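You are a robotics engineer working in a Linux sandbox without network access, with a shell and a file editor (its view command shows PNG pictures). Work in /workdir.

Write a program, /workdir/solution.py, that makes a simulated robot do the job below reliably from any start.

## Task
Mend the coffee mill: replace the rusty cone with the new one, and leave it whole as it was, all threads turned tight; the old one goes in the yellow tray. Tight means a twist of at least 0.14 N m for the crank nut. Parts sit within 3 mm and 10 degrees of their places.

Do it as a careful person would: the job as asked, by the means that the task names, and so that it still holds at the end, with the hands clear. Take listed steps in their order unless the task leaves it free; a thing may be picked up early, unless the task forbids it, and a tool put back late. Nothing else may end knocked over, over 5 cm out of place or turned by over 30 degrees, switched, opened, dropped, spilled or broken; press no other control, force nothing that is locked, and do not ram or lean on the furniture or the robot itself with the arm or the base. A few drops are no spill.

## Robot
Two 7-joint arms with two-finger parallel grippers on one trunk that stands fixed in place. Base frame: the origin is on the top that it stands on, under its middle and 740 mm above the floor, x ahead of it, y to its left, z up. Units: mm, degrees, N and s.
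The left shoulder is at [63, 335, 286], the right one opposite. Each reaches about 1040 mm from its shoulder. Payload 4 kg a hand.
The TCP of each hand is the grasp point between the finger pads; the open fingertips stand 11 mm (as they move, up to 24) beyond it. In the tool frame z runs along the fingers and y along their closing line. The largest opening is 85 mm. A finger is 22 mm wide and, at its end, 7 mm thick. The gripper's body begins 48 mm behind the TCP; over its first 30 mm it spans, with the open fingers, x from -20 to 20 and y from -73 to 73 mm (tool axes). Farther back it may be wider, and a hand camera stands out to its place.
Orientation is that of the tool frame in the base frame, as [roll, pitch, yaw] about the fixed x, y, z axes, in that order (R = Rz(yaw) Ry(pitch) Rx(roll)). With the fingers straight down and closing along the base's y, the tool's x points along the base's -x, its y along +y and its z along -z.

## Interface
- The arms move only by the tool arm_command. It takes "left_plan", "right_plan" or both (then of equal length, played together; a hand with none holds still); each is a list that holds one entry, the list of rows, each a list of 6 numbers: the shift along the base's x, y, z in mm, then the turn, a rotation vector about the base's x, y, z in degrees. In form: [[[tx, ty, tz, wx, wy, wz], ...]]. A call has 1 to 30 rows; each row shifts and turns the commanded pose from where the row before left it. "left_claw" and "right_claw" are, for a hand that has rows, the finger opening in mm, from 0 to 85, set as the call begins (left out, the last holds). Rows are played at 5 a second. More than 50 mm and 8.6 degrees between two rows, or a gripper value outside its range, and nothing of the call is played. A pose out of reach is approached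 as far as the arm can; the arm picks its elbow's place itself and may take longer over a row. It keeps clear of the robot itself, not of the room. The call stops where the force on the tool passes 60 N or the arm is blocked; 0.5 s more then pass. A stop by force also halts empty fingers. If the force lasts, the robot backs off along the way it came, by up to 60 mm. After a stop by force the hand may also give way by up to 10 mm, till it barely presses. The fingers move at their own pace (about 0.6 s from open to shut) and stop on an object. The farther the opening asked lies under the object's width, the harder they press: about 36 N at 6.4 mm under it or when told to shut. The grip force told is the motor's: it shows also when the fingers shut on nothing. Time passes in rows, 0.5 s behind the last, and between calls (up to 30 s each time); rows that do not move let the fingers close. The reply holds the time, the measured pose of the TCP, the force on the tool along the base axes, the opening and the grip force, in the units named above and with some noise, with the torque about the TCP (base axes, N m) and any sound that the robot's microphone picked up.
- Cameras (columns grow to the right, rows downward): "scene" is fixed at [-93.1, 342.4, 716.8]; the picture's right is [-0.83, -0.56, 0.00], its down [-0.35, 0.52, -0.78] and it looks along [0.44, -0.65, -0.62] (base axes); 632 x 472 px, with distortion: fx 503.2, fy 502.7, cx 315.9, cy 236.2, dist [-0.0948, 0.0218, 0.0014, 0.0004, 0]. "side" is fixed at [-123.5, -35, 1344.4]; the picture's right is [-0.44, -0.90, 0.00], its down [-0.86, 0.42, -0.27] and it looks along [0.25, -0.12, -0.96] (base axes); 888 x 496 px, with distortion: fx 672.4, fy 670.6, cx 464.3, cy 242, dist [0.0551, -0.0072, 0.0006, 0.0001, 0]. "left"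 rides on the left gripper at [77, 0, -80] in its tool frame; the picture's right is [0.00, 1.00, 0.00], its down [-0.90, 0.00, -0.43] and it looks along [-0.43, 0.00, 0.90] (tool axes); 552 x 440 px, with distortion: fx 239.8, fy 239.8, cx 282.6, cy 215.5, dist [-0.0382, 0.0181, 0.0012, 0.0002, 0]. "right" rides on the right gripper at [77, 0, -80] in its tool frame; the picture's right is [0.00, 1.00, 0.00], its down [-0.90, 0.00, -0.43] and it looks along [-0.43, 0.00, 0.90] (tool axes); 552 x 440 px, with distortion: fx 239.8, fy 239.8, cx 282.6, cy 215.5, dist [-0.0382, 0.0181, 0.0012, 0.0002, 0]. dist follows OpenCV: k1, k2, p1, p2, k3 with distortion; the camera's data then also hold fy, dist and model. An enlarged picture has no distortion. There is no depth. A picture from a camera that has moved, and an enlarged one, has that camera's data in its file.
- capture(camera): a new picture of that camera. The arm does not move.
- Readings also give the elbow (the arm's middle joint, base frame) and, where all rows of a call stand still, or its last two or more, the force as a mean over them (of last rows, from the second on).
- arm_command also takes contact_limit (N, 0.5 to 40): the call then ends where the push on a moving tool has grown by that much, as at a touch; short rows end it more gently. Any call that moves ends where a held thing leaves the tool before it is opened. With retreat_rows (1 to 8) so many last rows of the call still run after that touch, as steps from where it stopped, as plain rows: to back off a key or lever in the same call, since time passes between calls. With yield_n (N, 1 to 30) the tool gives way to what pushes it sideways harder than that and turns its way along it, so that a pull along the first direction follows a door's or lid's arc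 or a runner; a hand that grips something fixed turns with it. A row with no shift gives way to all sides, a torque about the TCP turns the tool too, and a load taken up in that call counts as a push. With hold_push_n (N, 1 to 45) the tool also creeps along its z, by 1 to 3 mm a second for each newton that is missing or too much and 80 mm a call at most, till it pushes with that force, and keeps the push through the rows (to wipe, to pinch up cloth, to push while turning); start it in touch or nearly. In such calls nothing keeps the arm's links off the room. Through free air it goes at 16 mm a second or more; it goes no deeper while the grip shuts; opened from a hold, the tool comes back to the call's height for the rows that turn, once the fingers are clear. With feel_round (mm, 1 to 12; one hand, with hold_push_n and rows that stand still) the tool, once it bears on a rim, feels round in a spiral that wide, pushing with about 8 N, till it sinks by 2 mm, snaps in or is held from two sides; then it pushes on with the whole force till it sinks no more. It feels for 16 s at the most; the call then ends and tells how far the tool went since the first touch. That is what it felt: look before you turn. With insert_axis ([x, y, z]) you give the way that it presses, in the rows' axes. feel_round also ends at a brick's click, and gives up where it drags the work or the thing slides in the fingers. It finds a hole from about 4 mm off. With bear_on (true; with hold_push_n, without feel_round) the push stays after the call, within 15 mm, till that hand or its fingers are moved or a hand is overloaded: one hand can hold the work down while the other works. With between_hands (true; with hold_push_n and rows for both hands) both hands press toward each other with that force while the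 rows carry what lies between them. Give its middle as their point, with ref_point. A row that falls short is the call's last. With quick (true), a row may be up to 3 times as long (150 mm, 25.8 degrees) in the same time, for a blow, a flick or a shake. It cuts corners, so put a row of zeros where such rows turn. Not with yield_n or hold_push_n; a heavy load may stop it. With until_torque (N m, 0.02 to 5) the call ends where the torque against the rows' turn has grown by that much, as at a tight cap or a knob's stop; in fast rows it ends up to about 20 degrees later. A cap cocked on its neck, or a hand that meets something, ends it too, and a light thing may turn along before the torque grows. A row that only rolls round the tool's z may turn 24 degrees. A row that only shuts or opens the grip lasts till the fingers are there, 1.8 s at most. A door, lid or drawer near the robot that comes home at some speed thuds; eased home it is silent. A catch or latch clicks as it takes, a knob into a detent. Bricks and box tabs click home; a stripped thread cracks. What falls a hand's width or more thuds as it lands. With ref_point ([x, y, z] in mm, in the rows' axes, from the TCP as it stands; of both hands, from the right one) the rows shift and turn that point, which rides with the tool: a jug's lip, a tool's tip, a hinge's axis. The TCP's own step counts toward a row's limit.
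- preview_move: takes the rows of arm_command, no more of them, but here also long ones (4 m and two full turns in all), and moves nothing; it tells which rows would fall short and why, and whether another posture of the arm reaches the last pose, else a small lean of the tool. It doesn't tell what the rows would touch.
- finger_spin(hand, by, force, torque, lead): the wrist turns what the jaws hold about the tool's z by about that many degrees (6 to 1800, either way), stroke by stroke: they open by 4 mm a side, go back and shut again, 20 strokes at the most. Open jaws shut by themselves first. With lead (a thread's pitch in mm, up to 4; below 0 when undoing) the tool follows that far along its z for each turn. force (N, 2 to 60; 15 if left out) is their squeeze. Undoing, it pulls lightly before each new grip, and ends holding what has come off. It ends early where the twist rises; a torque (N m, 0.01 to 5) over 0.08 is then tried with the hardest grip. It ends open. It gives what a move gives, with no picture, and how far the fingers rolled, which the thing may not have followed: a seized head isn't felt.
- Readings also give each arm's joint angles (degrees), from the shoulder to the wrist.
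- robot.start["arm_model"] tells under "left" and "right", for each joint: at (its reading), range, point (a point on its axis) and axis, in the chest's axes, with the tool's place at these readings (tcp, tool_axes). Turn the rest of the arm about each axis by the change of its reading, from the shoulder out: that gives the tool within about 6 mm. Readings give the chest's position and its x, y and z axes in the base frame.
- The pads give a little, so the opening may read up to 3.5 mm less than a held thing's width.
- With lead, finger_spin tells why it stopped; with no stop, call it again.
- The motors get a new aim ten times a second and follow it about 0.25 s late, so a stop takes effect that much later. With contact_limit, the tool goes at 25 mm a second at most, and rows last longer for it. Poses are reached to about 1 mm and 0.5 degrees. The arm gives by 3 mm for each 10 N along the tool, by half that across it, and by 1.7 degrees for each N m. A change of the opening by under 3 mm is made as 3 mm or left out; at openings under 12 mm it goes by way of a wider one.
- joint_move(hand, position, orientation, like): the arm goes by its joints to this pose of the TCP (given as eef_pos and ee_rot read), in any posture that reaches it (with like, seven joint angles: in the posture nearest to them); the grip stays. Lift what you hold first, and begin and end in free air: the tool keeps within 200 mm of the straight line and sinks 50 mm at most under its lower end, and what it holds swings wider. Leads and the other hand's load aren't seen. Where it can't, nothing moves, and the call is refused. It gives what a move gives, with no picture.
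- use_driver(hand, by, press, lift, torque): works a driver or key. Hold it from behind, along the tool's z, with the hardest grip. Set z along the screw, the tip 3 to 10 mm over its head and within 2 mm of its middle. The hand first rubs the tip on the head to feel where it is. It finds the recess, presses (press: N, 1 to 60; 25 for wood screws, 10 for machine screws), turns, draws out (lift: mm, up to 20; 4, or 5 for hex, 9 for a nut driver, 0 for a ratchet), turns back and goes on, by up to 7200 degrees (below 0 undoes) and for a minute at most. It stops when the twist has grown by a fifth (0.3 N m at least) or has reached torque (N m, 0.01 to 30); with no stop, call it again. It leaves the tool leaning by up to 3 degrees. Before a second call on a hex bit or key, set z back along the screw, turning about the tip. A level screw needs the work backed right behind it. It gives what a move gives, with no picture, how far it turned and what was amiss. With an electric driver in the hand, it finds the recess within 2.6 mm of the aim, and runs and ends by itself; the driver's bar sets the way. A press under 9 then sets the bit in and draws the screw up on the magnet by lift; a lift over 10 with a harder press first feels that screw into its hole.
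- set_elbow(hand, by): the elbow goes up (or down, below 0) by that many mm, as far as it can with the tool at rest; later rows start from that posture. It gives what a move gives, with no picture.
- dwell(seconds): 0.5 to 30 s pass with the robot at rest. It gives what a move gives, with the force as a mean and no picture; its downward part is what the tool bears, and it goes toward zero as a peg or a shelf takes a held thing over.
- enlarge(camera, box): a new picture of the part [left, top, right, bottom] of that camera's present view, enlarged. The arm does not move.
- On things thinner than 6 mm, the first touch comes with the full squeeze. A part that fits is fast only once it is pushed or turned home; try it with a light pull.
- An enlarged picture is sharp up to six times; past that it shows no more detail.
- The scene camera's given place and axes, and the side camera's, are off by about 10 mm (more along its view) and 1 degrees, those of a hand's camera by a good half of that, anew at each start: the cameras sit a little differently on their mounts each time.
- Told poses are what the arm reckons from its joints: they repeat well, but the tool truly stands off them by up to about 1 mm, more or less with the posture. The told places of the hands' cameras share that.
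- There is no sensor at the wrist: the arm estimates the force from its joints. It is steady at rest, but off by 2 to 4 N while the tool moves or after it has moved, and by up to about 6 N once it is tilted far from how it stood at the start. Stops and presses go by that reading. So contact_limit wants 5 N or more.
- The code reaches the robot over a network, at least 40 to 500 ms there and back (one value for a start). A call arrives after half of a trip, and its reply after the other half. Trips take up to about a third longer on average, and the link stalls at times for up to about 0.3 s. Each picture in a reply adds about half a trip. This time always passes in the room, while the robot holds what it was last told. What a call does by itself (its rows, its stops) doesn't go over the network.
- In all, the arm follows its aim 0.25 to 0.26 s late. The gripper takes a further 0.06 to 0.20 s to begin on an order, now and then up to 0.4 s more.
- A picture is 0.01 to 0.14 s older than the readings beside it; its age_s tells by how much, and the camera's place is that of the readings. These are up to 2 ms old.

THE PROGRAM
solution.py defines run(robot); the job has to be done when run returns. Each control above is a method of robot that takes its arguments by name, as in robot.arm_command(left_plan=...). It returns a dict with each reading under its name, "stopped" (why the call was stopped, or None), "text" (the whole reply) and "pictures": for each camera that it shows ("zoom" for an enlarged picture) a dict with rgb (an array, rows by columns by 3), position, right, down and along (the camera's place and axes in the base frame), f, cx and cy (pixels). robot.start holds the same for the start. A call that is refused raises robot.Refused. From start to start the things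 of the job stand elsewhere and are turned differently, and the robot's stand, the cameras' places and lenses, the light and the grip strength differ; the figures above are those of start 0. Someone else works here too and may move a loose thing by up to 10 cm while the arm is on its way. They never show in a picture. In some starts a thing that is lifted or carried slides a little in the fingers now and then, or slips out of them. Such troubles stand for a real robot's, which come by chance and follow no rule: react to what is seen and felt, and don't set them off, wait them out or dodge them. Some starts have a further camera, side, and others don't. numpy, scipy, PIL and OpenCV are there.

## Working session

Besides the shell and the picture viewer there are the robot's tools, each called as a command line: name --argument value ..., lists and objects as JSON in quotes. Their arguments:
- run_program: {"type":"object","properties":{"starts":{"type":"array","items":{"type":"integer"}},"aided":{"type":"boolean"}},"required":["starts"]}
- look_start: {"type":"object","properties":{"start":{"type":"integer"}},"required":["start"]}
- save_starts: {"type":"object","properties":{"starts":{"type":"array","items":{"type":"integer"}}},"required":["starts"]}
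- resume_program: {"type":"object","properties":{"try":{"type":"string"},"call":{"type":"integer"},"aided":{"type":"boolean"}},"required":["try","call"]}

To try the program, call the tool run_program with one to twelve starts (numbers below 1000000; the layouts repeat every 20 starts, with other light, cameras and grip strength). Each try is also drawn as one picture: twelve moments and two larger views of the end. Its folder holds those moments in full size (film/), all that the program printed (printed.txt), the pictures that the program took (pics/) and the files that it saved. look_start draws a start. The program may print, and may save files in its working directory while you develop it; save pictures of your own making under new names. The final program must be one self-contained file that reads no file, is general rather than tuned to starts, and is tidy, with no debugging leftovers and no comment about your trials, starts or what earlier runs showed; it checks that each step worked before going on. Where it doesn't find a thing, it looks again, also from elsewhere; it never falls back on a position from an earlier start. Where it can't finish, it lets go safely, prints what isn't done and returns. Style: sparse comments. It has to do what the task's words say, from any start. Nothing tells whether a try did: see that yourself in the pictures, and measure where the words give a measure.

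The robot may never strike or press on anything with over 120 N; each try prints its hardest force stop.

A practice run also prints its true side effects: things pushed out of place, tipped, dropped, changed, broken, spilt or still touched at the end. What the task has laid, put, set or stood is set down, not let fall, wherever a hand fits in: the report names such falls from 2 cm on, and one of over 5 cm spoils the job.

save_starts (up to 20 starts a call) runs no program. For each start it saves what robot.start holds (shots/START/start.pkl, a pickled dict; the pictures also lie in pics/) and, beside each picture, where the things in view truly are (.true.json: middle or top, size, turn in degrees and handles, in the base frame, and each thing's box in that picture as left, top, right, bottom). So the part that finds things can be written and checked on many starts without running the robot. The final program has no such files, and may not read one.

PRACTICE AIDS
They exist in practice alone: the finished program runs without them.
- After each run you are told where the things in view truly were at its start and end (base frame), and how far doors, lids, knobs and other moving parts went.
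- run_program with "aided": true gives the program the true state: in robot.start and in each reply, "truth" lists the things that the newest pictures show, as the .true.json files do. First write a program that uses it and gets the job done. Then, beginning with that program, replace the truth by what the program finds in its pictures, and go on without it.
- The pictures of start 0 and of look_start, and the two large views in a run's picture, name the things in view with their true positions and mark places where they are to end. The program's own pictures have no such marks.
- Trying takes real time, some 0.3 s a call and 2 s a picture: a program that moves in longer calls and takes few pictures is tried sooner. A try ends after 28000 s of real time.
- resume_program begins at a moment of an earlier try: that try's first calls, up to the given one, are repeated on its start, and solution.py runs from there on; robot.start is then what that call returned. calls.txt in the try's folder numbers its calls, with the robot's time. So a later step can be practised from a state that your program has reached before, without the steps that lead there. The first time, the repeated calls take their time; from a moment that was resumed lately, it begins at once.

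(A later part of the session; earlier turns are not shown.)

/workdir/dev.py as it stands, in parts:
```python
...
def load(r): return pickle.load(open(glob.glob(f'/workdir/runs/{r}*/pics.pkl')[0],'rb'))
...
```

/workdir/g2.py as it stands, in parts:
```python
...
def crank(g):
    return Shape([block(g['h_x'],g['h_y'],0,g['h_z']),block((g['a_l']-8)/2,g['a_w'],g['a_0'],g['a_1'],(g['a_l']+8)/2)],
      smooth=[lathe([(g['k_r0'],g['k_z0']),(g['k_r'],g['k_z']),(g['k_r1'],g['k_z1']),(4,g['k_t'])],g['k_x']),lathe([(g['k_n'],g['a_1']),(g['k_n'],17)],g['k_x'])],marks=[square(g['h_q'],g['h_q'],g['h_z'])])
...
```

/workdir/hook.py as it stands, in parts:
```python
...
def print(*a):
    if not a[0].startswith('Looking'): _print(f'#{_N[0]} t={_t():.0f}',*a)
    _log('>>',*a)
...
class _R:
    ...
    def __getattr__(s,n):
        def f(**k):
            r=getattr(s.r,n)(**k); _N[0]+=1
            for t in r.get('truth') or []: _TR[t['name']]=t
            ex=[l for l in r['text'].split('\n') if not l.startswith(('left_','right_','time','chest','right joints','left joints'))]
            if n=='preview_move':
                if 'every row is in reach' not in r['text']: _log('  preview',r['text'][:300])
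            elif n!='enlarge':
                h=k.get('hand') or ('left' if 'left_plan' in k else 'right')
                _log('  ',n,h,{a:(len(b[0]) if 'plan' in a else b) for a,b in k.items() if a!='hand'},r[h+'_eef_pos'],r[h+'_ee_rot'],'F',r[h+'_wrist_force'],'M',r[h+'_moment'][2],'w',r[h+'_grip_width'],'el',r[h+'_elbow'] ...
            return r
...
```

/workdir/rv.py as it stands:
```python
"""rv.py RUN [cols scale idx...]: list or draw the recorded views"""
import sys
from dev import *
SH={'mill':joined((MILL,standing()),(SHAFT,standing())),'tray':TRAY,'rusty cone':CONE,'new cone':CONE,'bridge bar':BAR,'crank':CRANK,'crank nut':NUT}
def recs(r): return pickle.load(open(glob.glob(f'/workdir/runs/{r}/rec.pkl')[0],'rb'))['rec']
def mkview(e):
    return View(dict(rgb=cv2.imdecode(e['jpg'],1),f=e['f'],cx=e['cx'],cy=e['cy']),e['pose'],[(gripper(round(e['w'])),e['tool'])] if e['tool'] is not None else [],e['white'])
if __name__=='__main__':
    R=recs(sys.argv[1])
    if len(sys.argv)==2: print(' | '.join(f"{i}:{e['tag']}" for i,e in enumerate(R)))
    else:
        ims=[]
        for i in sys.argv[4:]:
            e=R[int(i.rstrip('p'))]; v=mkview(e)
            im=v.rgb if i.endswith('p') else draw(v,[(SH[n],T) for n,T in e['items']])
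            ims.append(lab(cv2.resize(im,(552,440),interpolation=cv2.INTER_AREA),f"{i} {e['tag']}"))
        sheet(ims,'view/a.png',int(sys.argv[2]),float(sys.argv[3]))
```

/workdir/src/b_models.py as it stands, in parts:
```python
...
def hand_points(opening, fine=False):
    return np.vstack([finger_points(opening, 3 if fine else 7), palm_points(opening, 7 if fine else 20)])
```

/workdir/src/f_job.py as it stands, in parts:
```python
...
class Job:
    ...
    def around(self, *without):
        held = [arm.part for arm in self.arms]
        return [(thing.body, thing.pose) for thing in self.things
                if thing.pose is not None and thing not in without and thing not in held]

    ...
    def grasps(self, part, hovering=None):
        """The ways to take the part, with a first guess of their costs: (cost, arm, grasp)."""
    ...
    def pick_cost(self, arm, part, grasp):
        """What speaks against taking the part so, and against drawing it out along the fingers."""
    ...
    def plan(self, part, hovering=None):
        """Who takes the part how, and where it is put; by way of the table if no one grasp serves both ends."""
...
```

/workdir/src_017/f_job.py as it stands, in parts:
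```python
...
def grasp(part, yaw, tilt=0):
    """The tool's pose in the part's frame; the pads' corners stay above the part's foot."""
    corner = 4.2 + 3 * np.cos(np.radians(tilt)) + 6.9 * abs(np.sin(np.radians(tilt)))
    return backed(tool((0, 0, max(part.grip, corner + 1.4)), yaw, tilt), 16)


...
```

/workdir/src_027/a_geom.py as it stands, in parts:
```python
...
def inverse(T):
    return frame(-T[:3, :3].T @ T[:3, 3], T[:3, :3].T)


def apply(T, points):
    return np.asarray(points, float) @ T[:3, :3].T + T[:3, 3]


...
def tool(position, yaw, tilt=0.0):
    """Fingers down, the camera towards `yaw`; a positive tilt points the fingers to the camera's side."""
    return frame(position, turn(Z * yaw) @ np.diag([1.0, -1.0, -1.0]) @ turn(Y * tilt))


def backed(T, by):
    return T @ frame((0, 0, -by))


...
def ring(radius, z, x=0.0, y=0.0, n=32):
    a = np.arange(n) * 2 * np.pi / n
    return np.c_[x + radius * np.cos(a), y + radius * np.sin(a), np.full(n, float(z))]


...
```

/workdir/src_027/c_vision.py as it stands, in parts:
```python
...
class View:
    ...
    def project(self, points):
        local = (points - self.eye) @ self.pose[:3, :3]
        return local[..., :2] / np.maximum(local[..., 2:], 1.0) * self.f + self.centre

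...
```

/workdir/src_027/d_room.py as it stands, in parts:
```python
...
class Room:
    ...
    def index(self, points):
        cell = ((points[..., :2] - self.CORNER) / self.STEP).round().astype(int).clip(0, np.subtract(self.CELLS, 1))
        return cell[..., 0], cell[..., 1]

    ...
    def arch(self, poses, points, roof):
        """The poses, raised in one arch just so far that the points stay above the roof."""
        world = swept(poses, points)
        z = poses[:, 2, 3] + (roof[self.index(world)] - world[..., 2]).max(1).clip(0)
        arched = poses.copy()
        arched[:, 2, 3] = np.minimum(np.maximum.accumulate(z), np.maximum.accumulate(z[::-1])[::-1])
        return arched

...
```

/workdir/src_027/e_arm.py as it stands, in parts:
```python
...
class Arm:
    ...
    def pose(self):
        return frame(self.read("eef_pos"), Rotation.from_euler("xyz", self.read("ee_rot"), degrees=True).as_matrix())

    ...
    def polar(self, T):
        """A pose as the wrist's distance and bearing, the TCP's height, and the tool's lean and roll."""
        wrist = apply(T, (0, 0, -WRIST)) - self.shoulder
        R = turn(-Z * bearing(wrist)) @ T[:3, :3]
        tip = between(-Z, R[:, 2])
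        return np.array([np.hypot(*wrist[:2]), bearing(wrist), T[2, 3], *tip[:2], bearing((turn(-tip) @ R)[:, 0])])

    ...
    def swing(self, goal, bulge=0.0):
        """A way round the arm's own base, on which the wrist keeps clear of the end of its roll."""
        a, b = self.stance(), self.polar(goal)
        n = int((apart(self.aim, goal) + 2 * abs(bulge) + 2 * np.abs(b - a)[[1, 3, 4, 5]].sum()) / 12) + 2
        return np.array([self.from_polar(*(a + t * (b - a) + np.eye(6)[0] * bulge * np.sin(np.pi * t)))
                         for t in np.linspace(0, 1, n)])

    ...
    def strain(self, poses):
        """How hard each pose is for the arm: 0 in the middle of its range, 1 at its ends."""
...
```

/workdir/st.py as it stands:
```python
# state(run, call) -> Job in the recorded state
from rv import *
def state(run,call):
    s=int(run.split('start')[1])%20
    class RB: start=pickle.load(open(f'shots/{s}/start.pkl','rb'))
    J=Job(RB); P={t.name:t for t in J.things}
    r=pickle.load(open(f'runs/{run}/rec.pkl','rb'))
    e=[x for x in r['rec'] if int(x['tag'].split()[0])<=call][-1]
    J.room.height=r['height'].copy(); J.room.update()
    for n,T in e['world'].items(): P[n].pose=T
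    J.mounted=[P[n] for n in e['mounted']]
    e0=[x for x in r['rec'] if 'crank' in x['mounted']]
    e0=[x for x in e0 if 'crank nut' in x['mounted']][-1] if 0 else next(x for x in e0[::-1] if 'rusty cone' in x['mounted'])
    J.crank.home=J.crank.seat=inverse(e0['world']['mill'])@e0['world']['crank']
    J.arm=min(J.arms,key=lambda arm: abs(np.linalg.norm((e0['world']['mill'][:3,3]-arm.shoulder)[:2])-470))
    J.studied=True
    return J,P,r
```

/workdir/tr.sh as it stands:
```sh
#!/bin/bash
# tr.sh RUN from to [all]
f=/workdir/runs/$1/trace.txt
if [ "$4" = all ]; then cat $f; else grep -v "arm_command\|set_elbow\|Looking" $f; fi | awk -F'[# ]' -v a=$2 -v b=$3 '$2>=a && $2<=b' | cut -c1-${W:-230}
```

View /workdir/runs/028_start85/film.png

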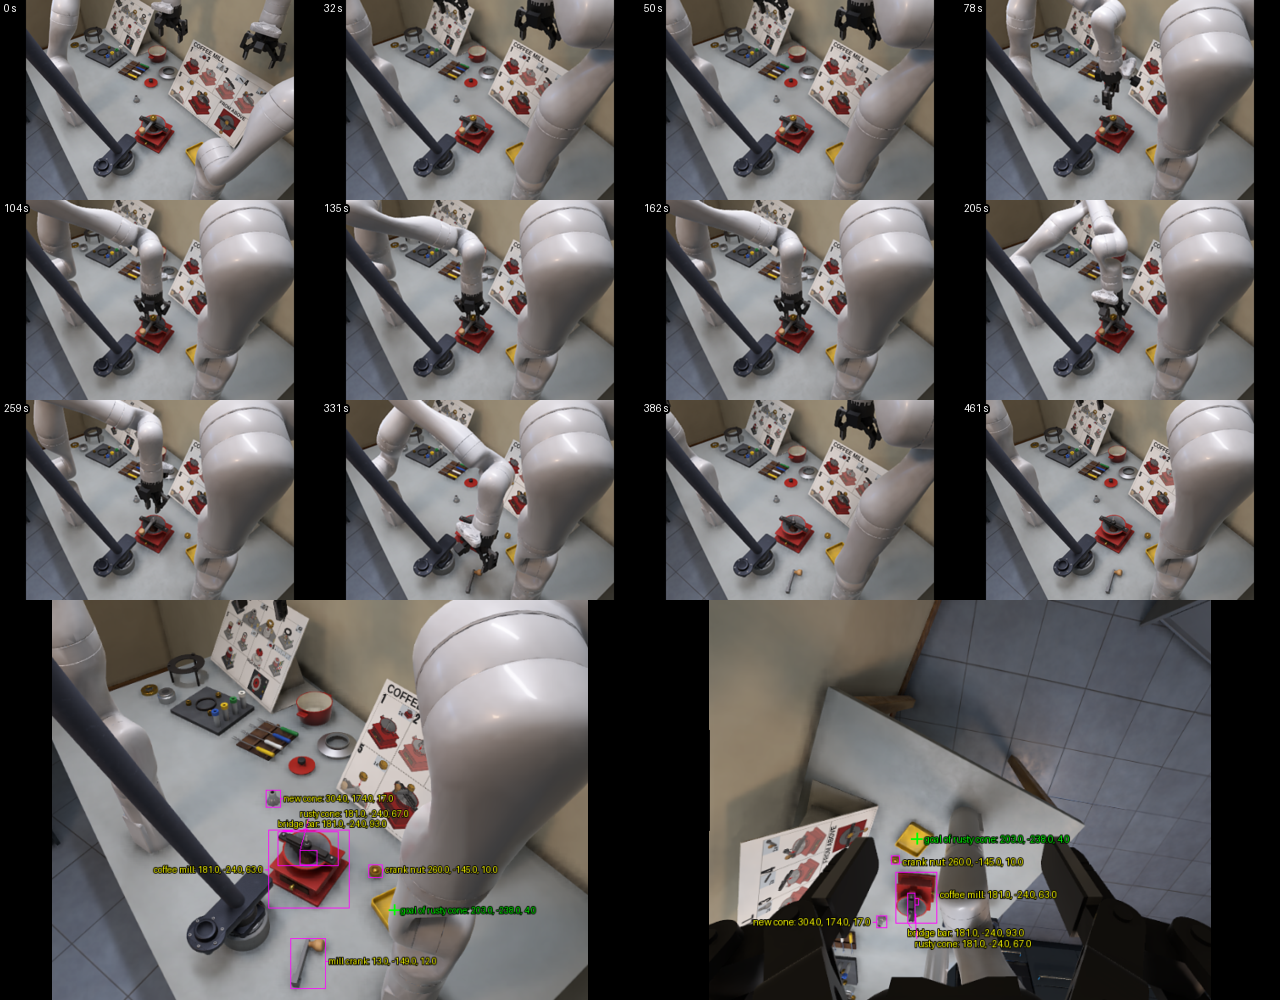

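```bash
cd /workdir; W=250 ./tr.sh 028_start85 294 720 all | grep -v preview | cut -c1-220; grep preview runs/028_start85/trace.txt | sed 's/.*preview//; s/row [0-9, ]*(row [0-9]*//; s/short by [^;]*;//' | sort | uniq -c | sort -rn | head -20;  grep preview runs/028_start85/trace.txt | awk -F'[# ]' '($2>=598 && $2<=604) || ($2>=676 && $2<=682)' | cut -c1-260
```

```text
#294 t=359    joint_move right {'position': [330.1, -169.4, 450.7], 'orientation': [179.8, -8.1, 0.2], 'like': [-98.8, 4.6, -135.3, 83.9, 8.2, 92.8, -35.4]} [330.1, -169.5, 450.7] [179.8, -7.8, 0.2] F [-0.9, 0.0, -1.3] M
#294 t=363 >> Trouble: the right arm has no clear way.
#294 t=363 plan crank (-31.1,-144.4,10.1 y21.0 l85.3) right kind (2, 220, 1) at [ 4.   0.  16.1] w 12 27 picktilt 40 aside (223.9,118.2,9.5 y-3.3 l88.9) puttilt 37
#330 t=363 >> Trouble: the right arm has no clear way.
#330 t=363 plan crank (-31.1,-144.4,10.1 y21.0 l85.3) right kind (2, 220, 1) at [ 4.   0.  16.1] w 12 27 picktilt 40 aside (223.9,118.2,9.5 y-3.3 l88.9) puttilt 37
#367 t=363    set_elbow right {'by': 200} [330.2, -169.7, 450.7] [179.8, -7.8, 0.2] F [-0.8, -0.2, -1.2] M 0.03 w 85.1 el [41.1, -357.0, 706.1] q7 -35.3  ['right hand out of reach, approached as far as the arm can: row 1
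#369 t=377    arm_command right {'right_plan': 1, 'contact_limit': 20} [330.2, -169.7, 450.7] [179.8, -7.8, 0.2] F [-0.7, -0.1, -1.1] M 0.03 w 85.1 el [41.1, -357.0, 706.1] q7 -35.3  []
#370 t=378    joint_move right {'position': [330.1, -169.4, 450.7], 'orientation': [179.8, -8.1, 0.2], 'like': [-98.8, 4.6, -135.3, 83.9, 8.2, 92.8, -35.4]} [330.2, -169.7, 450.7] [179.8, -7.8, 0.2] F [-0.7, -0.1, -1.1] 
#370 t=379 >> Trouble: the right arm has no clear way.
#370 t=379 plan crank (-31.1,-144.4,10.1 y21.0 l85.3) right kind (2, 220, 1) at [ 4.   0.  16.1] w 12 27 picktilt 40 aside (223.9,118.2,9.5 y-3.3 l88.9) puttilt 37
#406 t=379 >> Trouble: the right arm has no clear way.
#406 t=379 plan crank (-31.1,-144.4,10.1 y21.0 l85.3) right kind (2, 220, 1) at [ 4.   0.  16.1] w 12 27 picktilt 40 aside (223.9,118.2,9.5 y-3.3 l88.9) puttilt 37
#443 t=379    set_elbow right {'by': 200} [330.2, -169.7, 450.7] [179.8, -7.8, 0.2] F [-0.8, 0.0, -1.3] M 0.03 w 85.1 el [41.1, -357.0, 706.1] q7 -35.3  ['right hand out of reach, approached as far as the arm can: row 1'
#445 t=392    arm_command right {'right_plan': 1, 'contact_limit': 20} [330.2, -169.7, 450.7] [179.8, -7.8, 0.2] F [-0.9, 0.0, -1.2] M 0.04 w 85.1 el [41.1, -357.0, 706.1] q7 -35.3  []
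#446 t=393    joint_move right {'position': [330.1, -169.4, 450.7], 'orientation': [179.8, -8.1, 0.2], 'like': [-98.8, 4.6, -135.3, 83.9, 8.2, 92.8, -35.4]} [330.2, -169.7, 450.7] [179.8, -7.8, 0.2] F [-0.8, 0.0, -1.3] M
#446 t=394 >> Trouble: the right arm has no clear way.
#446 t=394 plan crank (-31.1,-144.4,10.1 y21.0 l85.3) right kind (2, 220, 1) at [ 4.   0.  16.1] w 12 27 picktilt 40 aside (223.9,118.2,9.5 y-3.3 l88.9) puttilt 37
#482 t=394 >> Trouble: the right arm has no clear way.
#482 t=394 plan crank (-31.1,-144.4,10.1 y21.0 l85.3) right kind (2, 220, 1) at [ 4.   0.  16.1] w 12 27 picktilt 40 aside (223.9,118.2,9.5 y-3.3 l88.9) puttilt 37
#519 t=394    set_elbow right {'by': 200} [330.2, -169.7, 450.7] [179.8, -7.8, 0.2] F [-0.7, 0.0, -1.2] M 0.04 w 85.1 el [41.1, -357.0, 706.1] q7 -35.3  ['right hand out of reach, approached as far as the arm can: row 1'
#521 t=408    arm_command right {'right_plan': 1, 'contact_limit': 20} [330.2, -169.7, 450.7] [179.8, -7.8, 0.2] F [-0.7, 0.1, -1.2] M 0.03 w 85.1 el [41.1, -357.0, 706.1] q7 -35.3  []
#522 t=409    joint_move right {'position': [330.1, -169.4, 450.7], 'orientation': [179.8, -8.1, 0.2], 'like': [-98.8, 4.6, -135.3, 83.9, 8.2, 92.8, -35.4]} [330.2, -169.7, 450.7] [179.8, -7.8, 0.2] F [-0.9, -0.1, -1.2] 
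#522 t=409 >> Trouble: the right arm has no clear way.
#522 t=409 plan crank (-31.1,-144.4,10.1 y21.0 l85.3) right kind (2, 220, 1) at [ 4.   0.  16.1] w 12 27 picktilt 40 aside (223.9,118.2,9.5 y-3.3 l88.9) puttilt 37
#558 t=409 >> Trouble: the right arm has no clear way.
#558 t=409 plan crank (-31.1,-144.4,10.1 y21.0 l85.3) right kind (2, 220, 1) at [ 4.   0.  16.1] w 12 27 picktilt 40 aside (223.9,118.2,9.5 y-3.3 l88.9) puttilt 37
#595 t=409    set_elbow right {'by': 200} [330.2, -169.7, 450.7] [179.8, -7.8, 0.2] F [-0.7, 0.3, -1.4] M 0.04 w 85.1 el [41.1, -357.0, 706.1] q7 -35.3  ['right hand out of reach, approached as far as the arm can: row 1'
#597 t=423    arm_command right {'right_plan': 1, 'contact_limit': 20} [330.2, -169.7, 450.7] [179.8, -7.8, 0.2] F [-0.6, 0.2, -1.4] M 0.05 w 85.1 el [41.1, -357.0, 706.1] q7 -35.3  []
#598 t=424    joint_move right {'position': [330.1, -169.4, 450.7], 'orientation': [179.8, -8.1, 0.2], 'like': [-98.8, 4.6, -135.3, 83.9, 8.2, 92.8, -35.4]} [330.2, -169.7, 450.7] [179.8, -7.8, 0.2] F [-0.6, 0.2, -1.3] M
#598 t=425 >> Trouble: the right arm has no clear way.
#598 t=425 plan crank (-31.1,-144.4,10.1 y21.0 l85.3) left kind (4, 290, 1) at [ 0.   0.  15.9] w 24.8 40 picktilt 15 aside (249.5,106.0,11.6 y-16.3 l77.3) puttilt 9
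#600 t=425    arm_command right {'right_plan': 21} [107.7, -600.3, 450.3] [-179.9, -0.1, -79.8] F [0.7, -0.2, -1.7] M -0.04 w 85.1 el [-132.1, -429.1, 646.9] q7 -43.1  []
#601 t=430    set_elbow right {'by': 200} [108.0, -600.1, 450.1] [-180.0, -0.1, -79.8] F [0.2, 1.6, -2.9] M 0.09 w 85.1 el [-46.0, -334.0, 693.1] q7 -18.6  ['right hand out of reach, approached as far as the arm can: row
#637 t=432 >> Trouble: the left arm has no clear way.
#637 t=432 plan crank (-31.1,-144.4,10.1 y21.0 l85.3) right kind (2, 220, 1) at [ 4.   0.  16.1] w 12 27 picktilt 40 aside (223.9,118.2,9.5 y-3.3 l88.9) puttilt 37
#673 t=432 >> Trouble: the right arm has no clear way.
#673 t=432 plan crank (-31.1,-144.4,10.1 y21.0 l85.3) left kind (4, 290, 1) at [ 0.   0.  15.9] w 24.8 40 picktilt 15 aside (249.5,106.0,11.6 y-16.3 l77.3) puttilt 9
#710 t=432    set_elbow left {'by': 200} [108.3, 600.4, 449.8] [-179.9, 0.2, 79.6] F [0.0, -2.4, -0.7] M 0.05 w 85.1 el [-18.0, 320.2, 699.0] q7 -12.7  ['left hand out of reach, approached as far as the arm can: row 1']
#712 t=452    arm_command left {'left_plan': 1, 'contact_limit': 20} [107.6, 601.4, 449.7] [-179.9, 0.3, 79.6] F [0.5, -2.8, -1.5] M 0.07 w 85.1 el [-16.9, 321.0, 699.0] q7 -12.3  []
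#713 t=454    joint_move left {'position': [329.4, 169.8, 450.2], 'orientation': [-179.8, -7.9, -0.2], 'like': [-1.2, -4.3, -32.2, 84.1, 2.0, 92.8, -30.7]} [329.6, 170.2, 449.8] [-179.6, -7.9, -0.2] F [1.4, 0.3, -2.4] M 
#713 t=459 >> Trouble: the left arm has no clear way.
#713 t=459 >> Stopping, as too much went wrong. Not done: put the rusty cone in the tray, fit the new cone, fit the bridge bar, fit the crank, fit the crank nut, tighten the nut.
#714 t=459    arm_command left {'left_plan': 2} [324.1, 169.5, 490.0] [-179.7, -8.0, -0.2] F [1.9, -1.1, -2.7] M 0.03 w 85.1 el [33.1, 338.0, 706.1] q7 -31.9  []
#715 t=460    arm_command right {'right_plan': 2} [107.9, -600.3, 490.5] [-179.8, -0.3, -79.9] F [0.6, 1.3, -3.4] M 0.03 w 85.1 el [-47.0, -346.0, 692.9] q7 -20.0  []
    396  right hand would fall short: : joint 6 at its end (1 is at the shoulder);  another posture of the arm reaches the last pose)
     52  left hand would fall short: : joint 6 at its end (1 is at the shoulder);  no clear posture reaches the last pose from here; it does with the tool turned by [-14.0, -5.0, 0.0] degrees about the base axes)
     12  left hand would fall short: : joint 6 at its end (1 is at the shoulder);  no clear posture reaches the last pose from here; it does with the tool turned by [-14.0, -5.0, 0.0] degrees about the base
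      4  left hand would fall short: : joint 6 at its end (1 is at the shoulder);  no clear posture reaches the last pose from here; it does with the tool turned by [-14.0, -5.0, 0.0] degrees about the base axes
      4  left hand would fall short: : joint 1, 6 at its end (1 is at the shoulder);  no clear posture reaches the last pose from here; it does with the tool turned by [-14.0, -5.0, 0.0] degrees about the base axes)
#602 t=432   preview left hand would fall short: row 11, 12, 13, 14, 15, 16, 17, 18, 19, 20, 21, 22, 23, 24 (row 11: joint 6 at its end (1 is at the shoulder); short by 3.0 mm and 1.0 degrees; no clear posture reaches the last pose from here; it does with the 
#603 t=432   preview left hand would fall short: row 11, 12, 13, 14, 15, 16, 17, 18, 19, 20, 21, 22, 23 (row 11: joint 6 at its end (1 is at the shoulder); short by 18.0 mm and 2.0 degrees; no clear posture reaches the last pose from here; it does with the too
#604 t=432   preview left hand would fall short: row 11, 12, 13, 14, 15, 16, 17, 18, 19, 20, 21, 22, 23, 24, 25 (row 11: joint 6 at its end (1 is at the shoulder); short by 49.0 mm and 6.0 degrees; no clear posture reaches the last pose from here; it does with
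#676 t=432   preview left hand would fall short: row 11, 12, 13, 14, 15, 16, 17, 18, 19, 20, 21, 22, 23, 24, 25 (row 11: joint 6 at its end (1 is at the shoulder); short by 49.0 mm and 6.0 degrees; no clear posture reaches the last pose from here; it does with
#677 t=432   preview left hand would fall short: row 11, 12, 13, 14, 15, 16, 17, 18, 19, 20, 21, 22, 23 (row 11: joint 6 at its end (1 is at the shoulder); short by 95.0 mm and 11.0 degrees; no clear posture reaches the last pose from here; it does with the to
#678 t=432   preview left hand would fall short: row 11, 12, 13, 14, 15, 16, 18, 19, 20, 21, 22 (row 11: joint 6 at its end (1 is at the shoulder); short by 84.0 mm and 10.0 degrees; no clear posture reaches the last pose from here; it does with the tool turne
#679 t=432   preview left hand would fall short: row 11, 12, 13, 14, 15, 16, 17, 18, 19, 20, 21, 22, 23 (row 11: joint 6 at its end (1 is at the shoulder); short by 18.0 mm and 2.0 degrees; no clear posture reaches the last pose from here; it does with the too
#680 t=432   preview left hand would fall short: row 11, 12, 13, 14, 15, 16, 17, 18, 19, 20, 21, 22, 23, 24, 25 (row 11: joint 6 at its end (1 is at the shoulder); short by 49.0 mm and 6.0 degrees; no clear posture reaches the last pose from here; it does with
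#681 t=432   preview left hand would fall short: row 10, 11, 12, 13, 14, 15, 17, 18, 19, 20, 21 (row 10: joint 6 at its end (1 is at the shoulder); short by 29.0 mm and 3.0 degrees; no clear posture reaches the last pose from here; it does with the tool turned
#682 t=432   preview left hand would fall short: row 11, 12, 13, 14, 15, 16, 17, 18, 19, 20, 21, 22, 23, 24 (row 11: joint 6 at its end (1 is at the shoulder); short by 3.0 mm and 1.0 degrees; no clear posture reaches the last pose from here; it does with the 
```

```bash
cd /workdir; python - <<'EOF'
import pickle,cv2,numpy as np,glob
ims=[]
for s in range(20):
    d=pickle.load(open(f'shots/{s}/start.pkl','rb'))
    print(s,np.round(d['pictures']['scene']['position']),list(d['pictures']), d['chest position'])
for s in (72,73,75,76,78,79):
    f=sorted(glob.glob(f'runs/027_start{s}/film/*.png'))[-1]
    ims.append(cv2.resize(cv2.imread(f),(480,360)))
cv2.imwrite('view/b.png',np.vstack([np.hstack(ims[:3]),np.hstack(ims[3:])]))
EOF
```

```text
0 [-93. 342. 717.] ['scene', 'right', 'left', 'side'] [0.1, 0.0, 285.9]
1 [-182.  450.  772.] ['scene', 'right', 'left', 'side'] [0.0, -0.1, 285.8]
2 [-305.  384.  734.] ['scene', 'right', 'left', 'side'] [0.0, -0.0, 285.9]
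3 [-422.  225. 1128.] ['scene', 'right', 'left', 'side'] [-0.2, -0.1, 285.9]
4 [  -6.  507. 1134.] ['scene', 'right', 'left', 'side'] [-0.2, 0.1, 285.9]
5 [-226. -333.  829.] ['scene', 'right', 'left', 'side'] [-0.2, -0.1, 285.8]
6 [ -58.  586. 1056.] ['scene', 'right', 'left', 'side'] [0.0, -0.0, 285.7]
7 [-253.  279.  909.] ['scene', 'right', 'left', 'side'] [0.0, -0.1, 285.9]
8 [287. 606. 513.] ['scene', 'right', 'left', 'side'] [-0.1, 0.0, 285.9]
9 [-48. 311. 908.] ['scene', 'right', 'left', 'side'] [0.0, -0.0, 285.8]
10 [388. 446. 816.] ['scene', 'right', 'left', 'side'] [-0.1, 0.2, 285.7]
11 [ 71. 322. 849.] ['scene', 'right', 'left', 'side'] [-0.2, -0.2, 285.8]
12 [-386. -408.  612.] ['scene', 'right', 'left', 'side'] [-0.0, 0.1, 285.8]
13 [-896. -771.  948.] ['scene', 'right', 'left', 'side'] [-0.1, 0.1, 285.6]
14 [-782. -962. 1055.] ['scene', 'right', 'left', 'side'] [0.0, -0.0, 285.8]
15 [ 357. -627.  700.] ['scene', 'right', 'left', 'side'] [0.1, -0.1, 285.7]
16 [-190.  300.  812.] ['scene', 'right', 'left', 'side'] [0.0, 0.0, 285.7]
17 [-240.  318.  708.] ['scene', 'right', 'left', 'side'] [-0.2, -0.0, 285.8]
18 [-142.  220.  832.] ['scene', 'right', 'left', 'side'] [0.0, 0.1, 285.9]
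19 [-180. -336.  892.] ['scene', 'right', 'left', 'side'] [-0.2, -0.2, 285.8]
```

View /workdir/view/b.png

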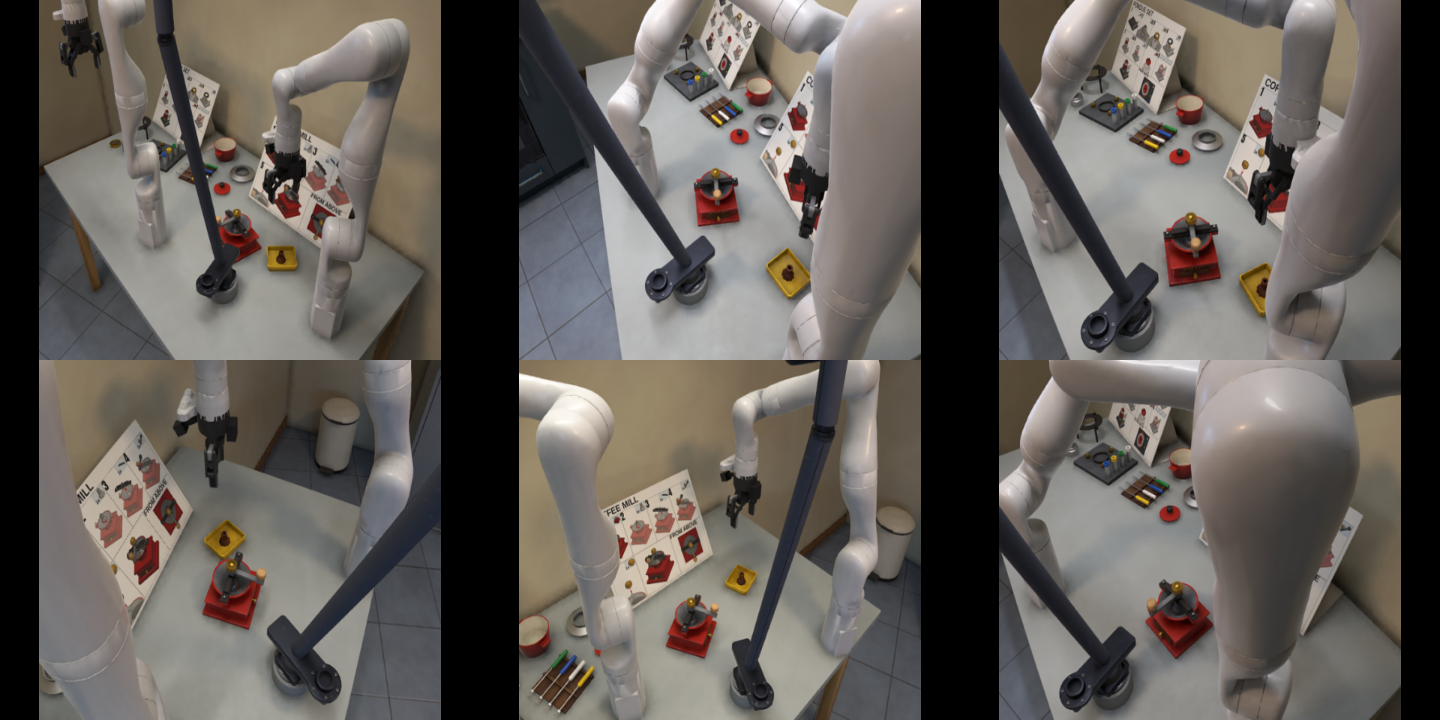

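```bash
cd /workdir; cat > /tmp/t.py <<'EOF'
from st import *
J,P,r=state('028_start85',216)
P['crank'].pose=[x for x in r['rec'] if 'hunt' in x['tag']][-1]['items'][0][1]
J.fallen[J.crank]=np.inf
arm=J.arms[1]
T=tool((330,-170,450),0,8)
arm.readings[arm.name+'_eef_pos']=T[:3,3].tolist(); arm.readings[arm.name+'_ee_rot']=Rotation.from_matrix(T[:3,:3]).as_euler('xyz',degrees=True).tolist()
arm.aim=arm.pose
opts=[]
for c,a,g in J.grasps(J.crank):
    opts.append((c+J.pick_cost(a,J.crank,g),c,a,g))
for t,c,a,g in sorted(opts,key=lambda o:o[0])[:14]:
    G=J.crank.pose@g.way; print(round(t),round(c),a.name,g.kind,a.polar(G).round(0),a.strain(G[None]).round(2))
p=J.plan(J.crank); goal=backed(J.crank.pose@p.grasp.way,70); print(p.grasp.kind, arm.polar(goal).round(), goal[:3,3].round())
points=hand_points(85)
for bulge in (0,50,100):
    level=arm.swing(goal,bulge)
    for berth in (4,0):
        roof=J.room.roof(J.around(),berth).clip(42)
        ac=J.room.arch(level,points,roof)
        print(bulge,berth,'z',ac[::3,2,3].round(),'strain',arm.strain(ac)[::3].round(1))
h=J.room.height
img=cv2.applyColorMap(np.uint8(np.clip(h,0,290)/290*255),cv2.COLORMAP_JET)
img=cv2.resize(img,None,fx=4,fy=4,interpolation=cv2.INTER_NEAREST)
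for n,t in P.items():
    i,j=J.room.index(t.pose[:3,3]); cv2.circle(img,(int(j*4),int(i*4)),4,(255,255,255),-1)
for q in apply(goal,points):
    i,j=J.room.index(q); cv2.circle(img,(int(j*4),int(i*4)),1,(0,255,0),-1)
cv2.imwrite('view/b.png',img[::-1,::-1])
EOF
python /tmp/t.py
```

```text
183 26 right (2, 220, 1) [291.  70.  26.  28.  29. -51.] [0.85]
381 16 left (4, 290, 1) [557. -88.  28.  -5.  14.  19.] [0.99]
1055 20 left (4, 320, 1) [696. -84.  24. -12.  44.  15.] [0.93]
1187 24 right (2, 230, 1) [317.  64.  25.  32.  39. -46.] [0.67]
1508 25 right (2, 240, 1) [339.  60.  23.  36.  49. -42.] [0.55]
1653 16 left (4, 300, 1) [608. -86.  27.  -8.  24.  17.] [0.93]
2437 17 left (4, 310, 1) [655. -85.  25. -10.  34.  16.] [0.88]
(2, 220, 1) [325.  65.  80.  25.  32. -46.] [  19. -125.   80.]
0 4 z [450. 450. 450. 450. 450. 450. 450. 450. 450. 450. 450. 450. 450. 450.
 450. 731. 741. 742. 742. 743.] strain [0.5 0.6 0.6 0.7 0.7 0.8 0.8 0.9 0.9 0.9 1.  1.  1.  1.  1.  2.2 2.2 2.1
 2.1 2. ]
0 0 z [450. 450. 450. 450. 450. 450. 450. 450. 450. 450. 450. 450. 450. 450.
 450. 450. 450. 450. 696. 710.] strain [0.5 0.6 0.6 0.7 0.7 0.8 0.8 0.9 0.9 0.9 1.  1.  1.  1.  1.  1.1 1.1 1.1
 2.1 2.1]
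50 4 z [450. 450. 450. 450. 450. 450. 450. 450. 450. 450. 450. 450. 450. 450.
 450. 450. 450. 733. 741. 742. 742. 742. 743.] strain [0.5 0.6 0.6 0.7 0.7 0.8 0.8 0.8 0.9 0.9 0.9 1.  1.  1.  1.  1.  1.1 2.2
 2.2 2.1 2.1 2.1 2. ]
50 0 z [450. 450. 450. 450. 450. 450. 450. 450. 450. 450. 450. 450. 450. 450.
 450. 450. 450. 450. 450. 450. 695. 708. 712.] strain [0.5 0.6 0.6 0.7 0.7 0.8 0.8 0.8 0.9 0.9 0.9 1.  1.  1.  1.  1.  1.1 1.1
 1.1 1.1 2.1 2.1 2. ]
100 4 z [450. 450. 450. 450. 450. 450. 450. 450. 450. 450. 450. 450. 450. 450.
 450. 450. 450. 450. 450. 450. 450. 742. 742. 742. 743. 743.] strain [0.5 0.6 0.6 0.7 0.7 0.7 0.8 0.8 0.9 0.9 0.9 0.9 1.  1.  1.  1.  1.1 1.1
 1.1 1.1 1.1 2.2 2.1 2.1 2.1 2. ]
100 0 z [450. 450. 450. 450. 450. 450. 450. 450. 450. 450. 450. 450. 450. 450.
 450. 450. 450. 450. 450. 450. 450. 450. 727. 730. 731. 712.] strain [0.5 0.6 0.6 0.7 0.7 0.7 0.8 0.8 0.9 0.9 0.9 0.9 1.  1.  1.  1.  1.1 1.1
 1.1 1.1 1.1 1.1 2.1 2.1 2.1 2. ]
```

View /workdir/view/b.png

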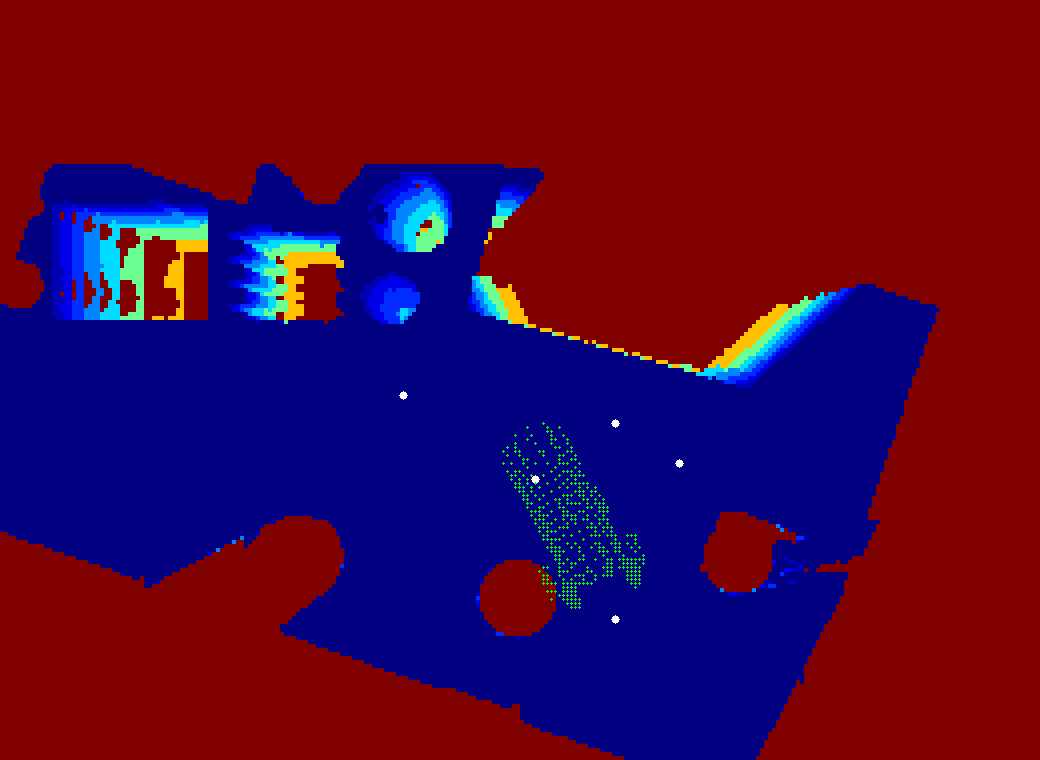

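```bash
cd /workdir; cat > /tmp/t.py <<'EOF'
from st import *
r=pickle.load(open('runs/028_start85/rec.pkl','rb'))
ims=[]
for e in [x for x in r['rec'] if 'hunt' in x['tag']]:
    v=mkview(e); im=v.rgb[...,::-1].copy()
    for rad,z,c in ((58,0,(0,0,255)),(45,0,(0,255,0)),(45,60,(0,255,0)),(58,120,(0,0,255)),(25,150,(255,0,0)),(25,200,(255,0,0)),(25,250,(255,0,0))):
        p=ring(rad,z); 
        if (apply(inverse(v.pose),p)[:,2]>20).all(): cv2.polylines(im,[v.project(p).round().astype(np.int32)],True,c,1)
    ims.append(cv2.resize(im,None,fx=0.65,fy=0.65))
cv2.imwrite('view/b.png',np.vstack([np.hstack(ims[:2]),np.hstack(ims[2:4])]))
EOF
python /tmp/t.py
```

```text
(no output)
```

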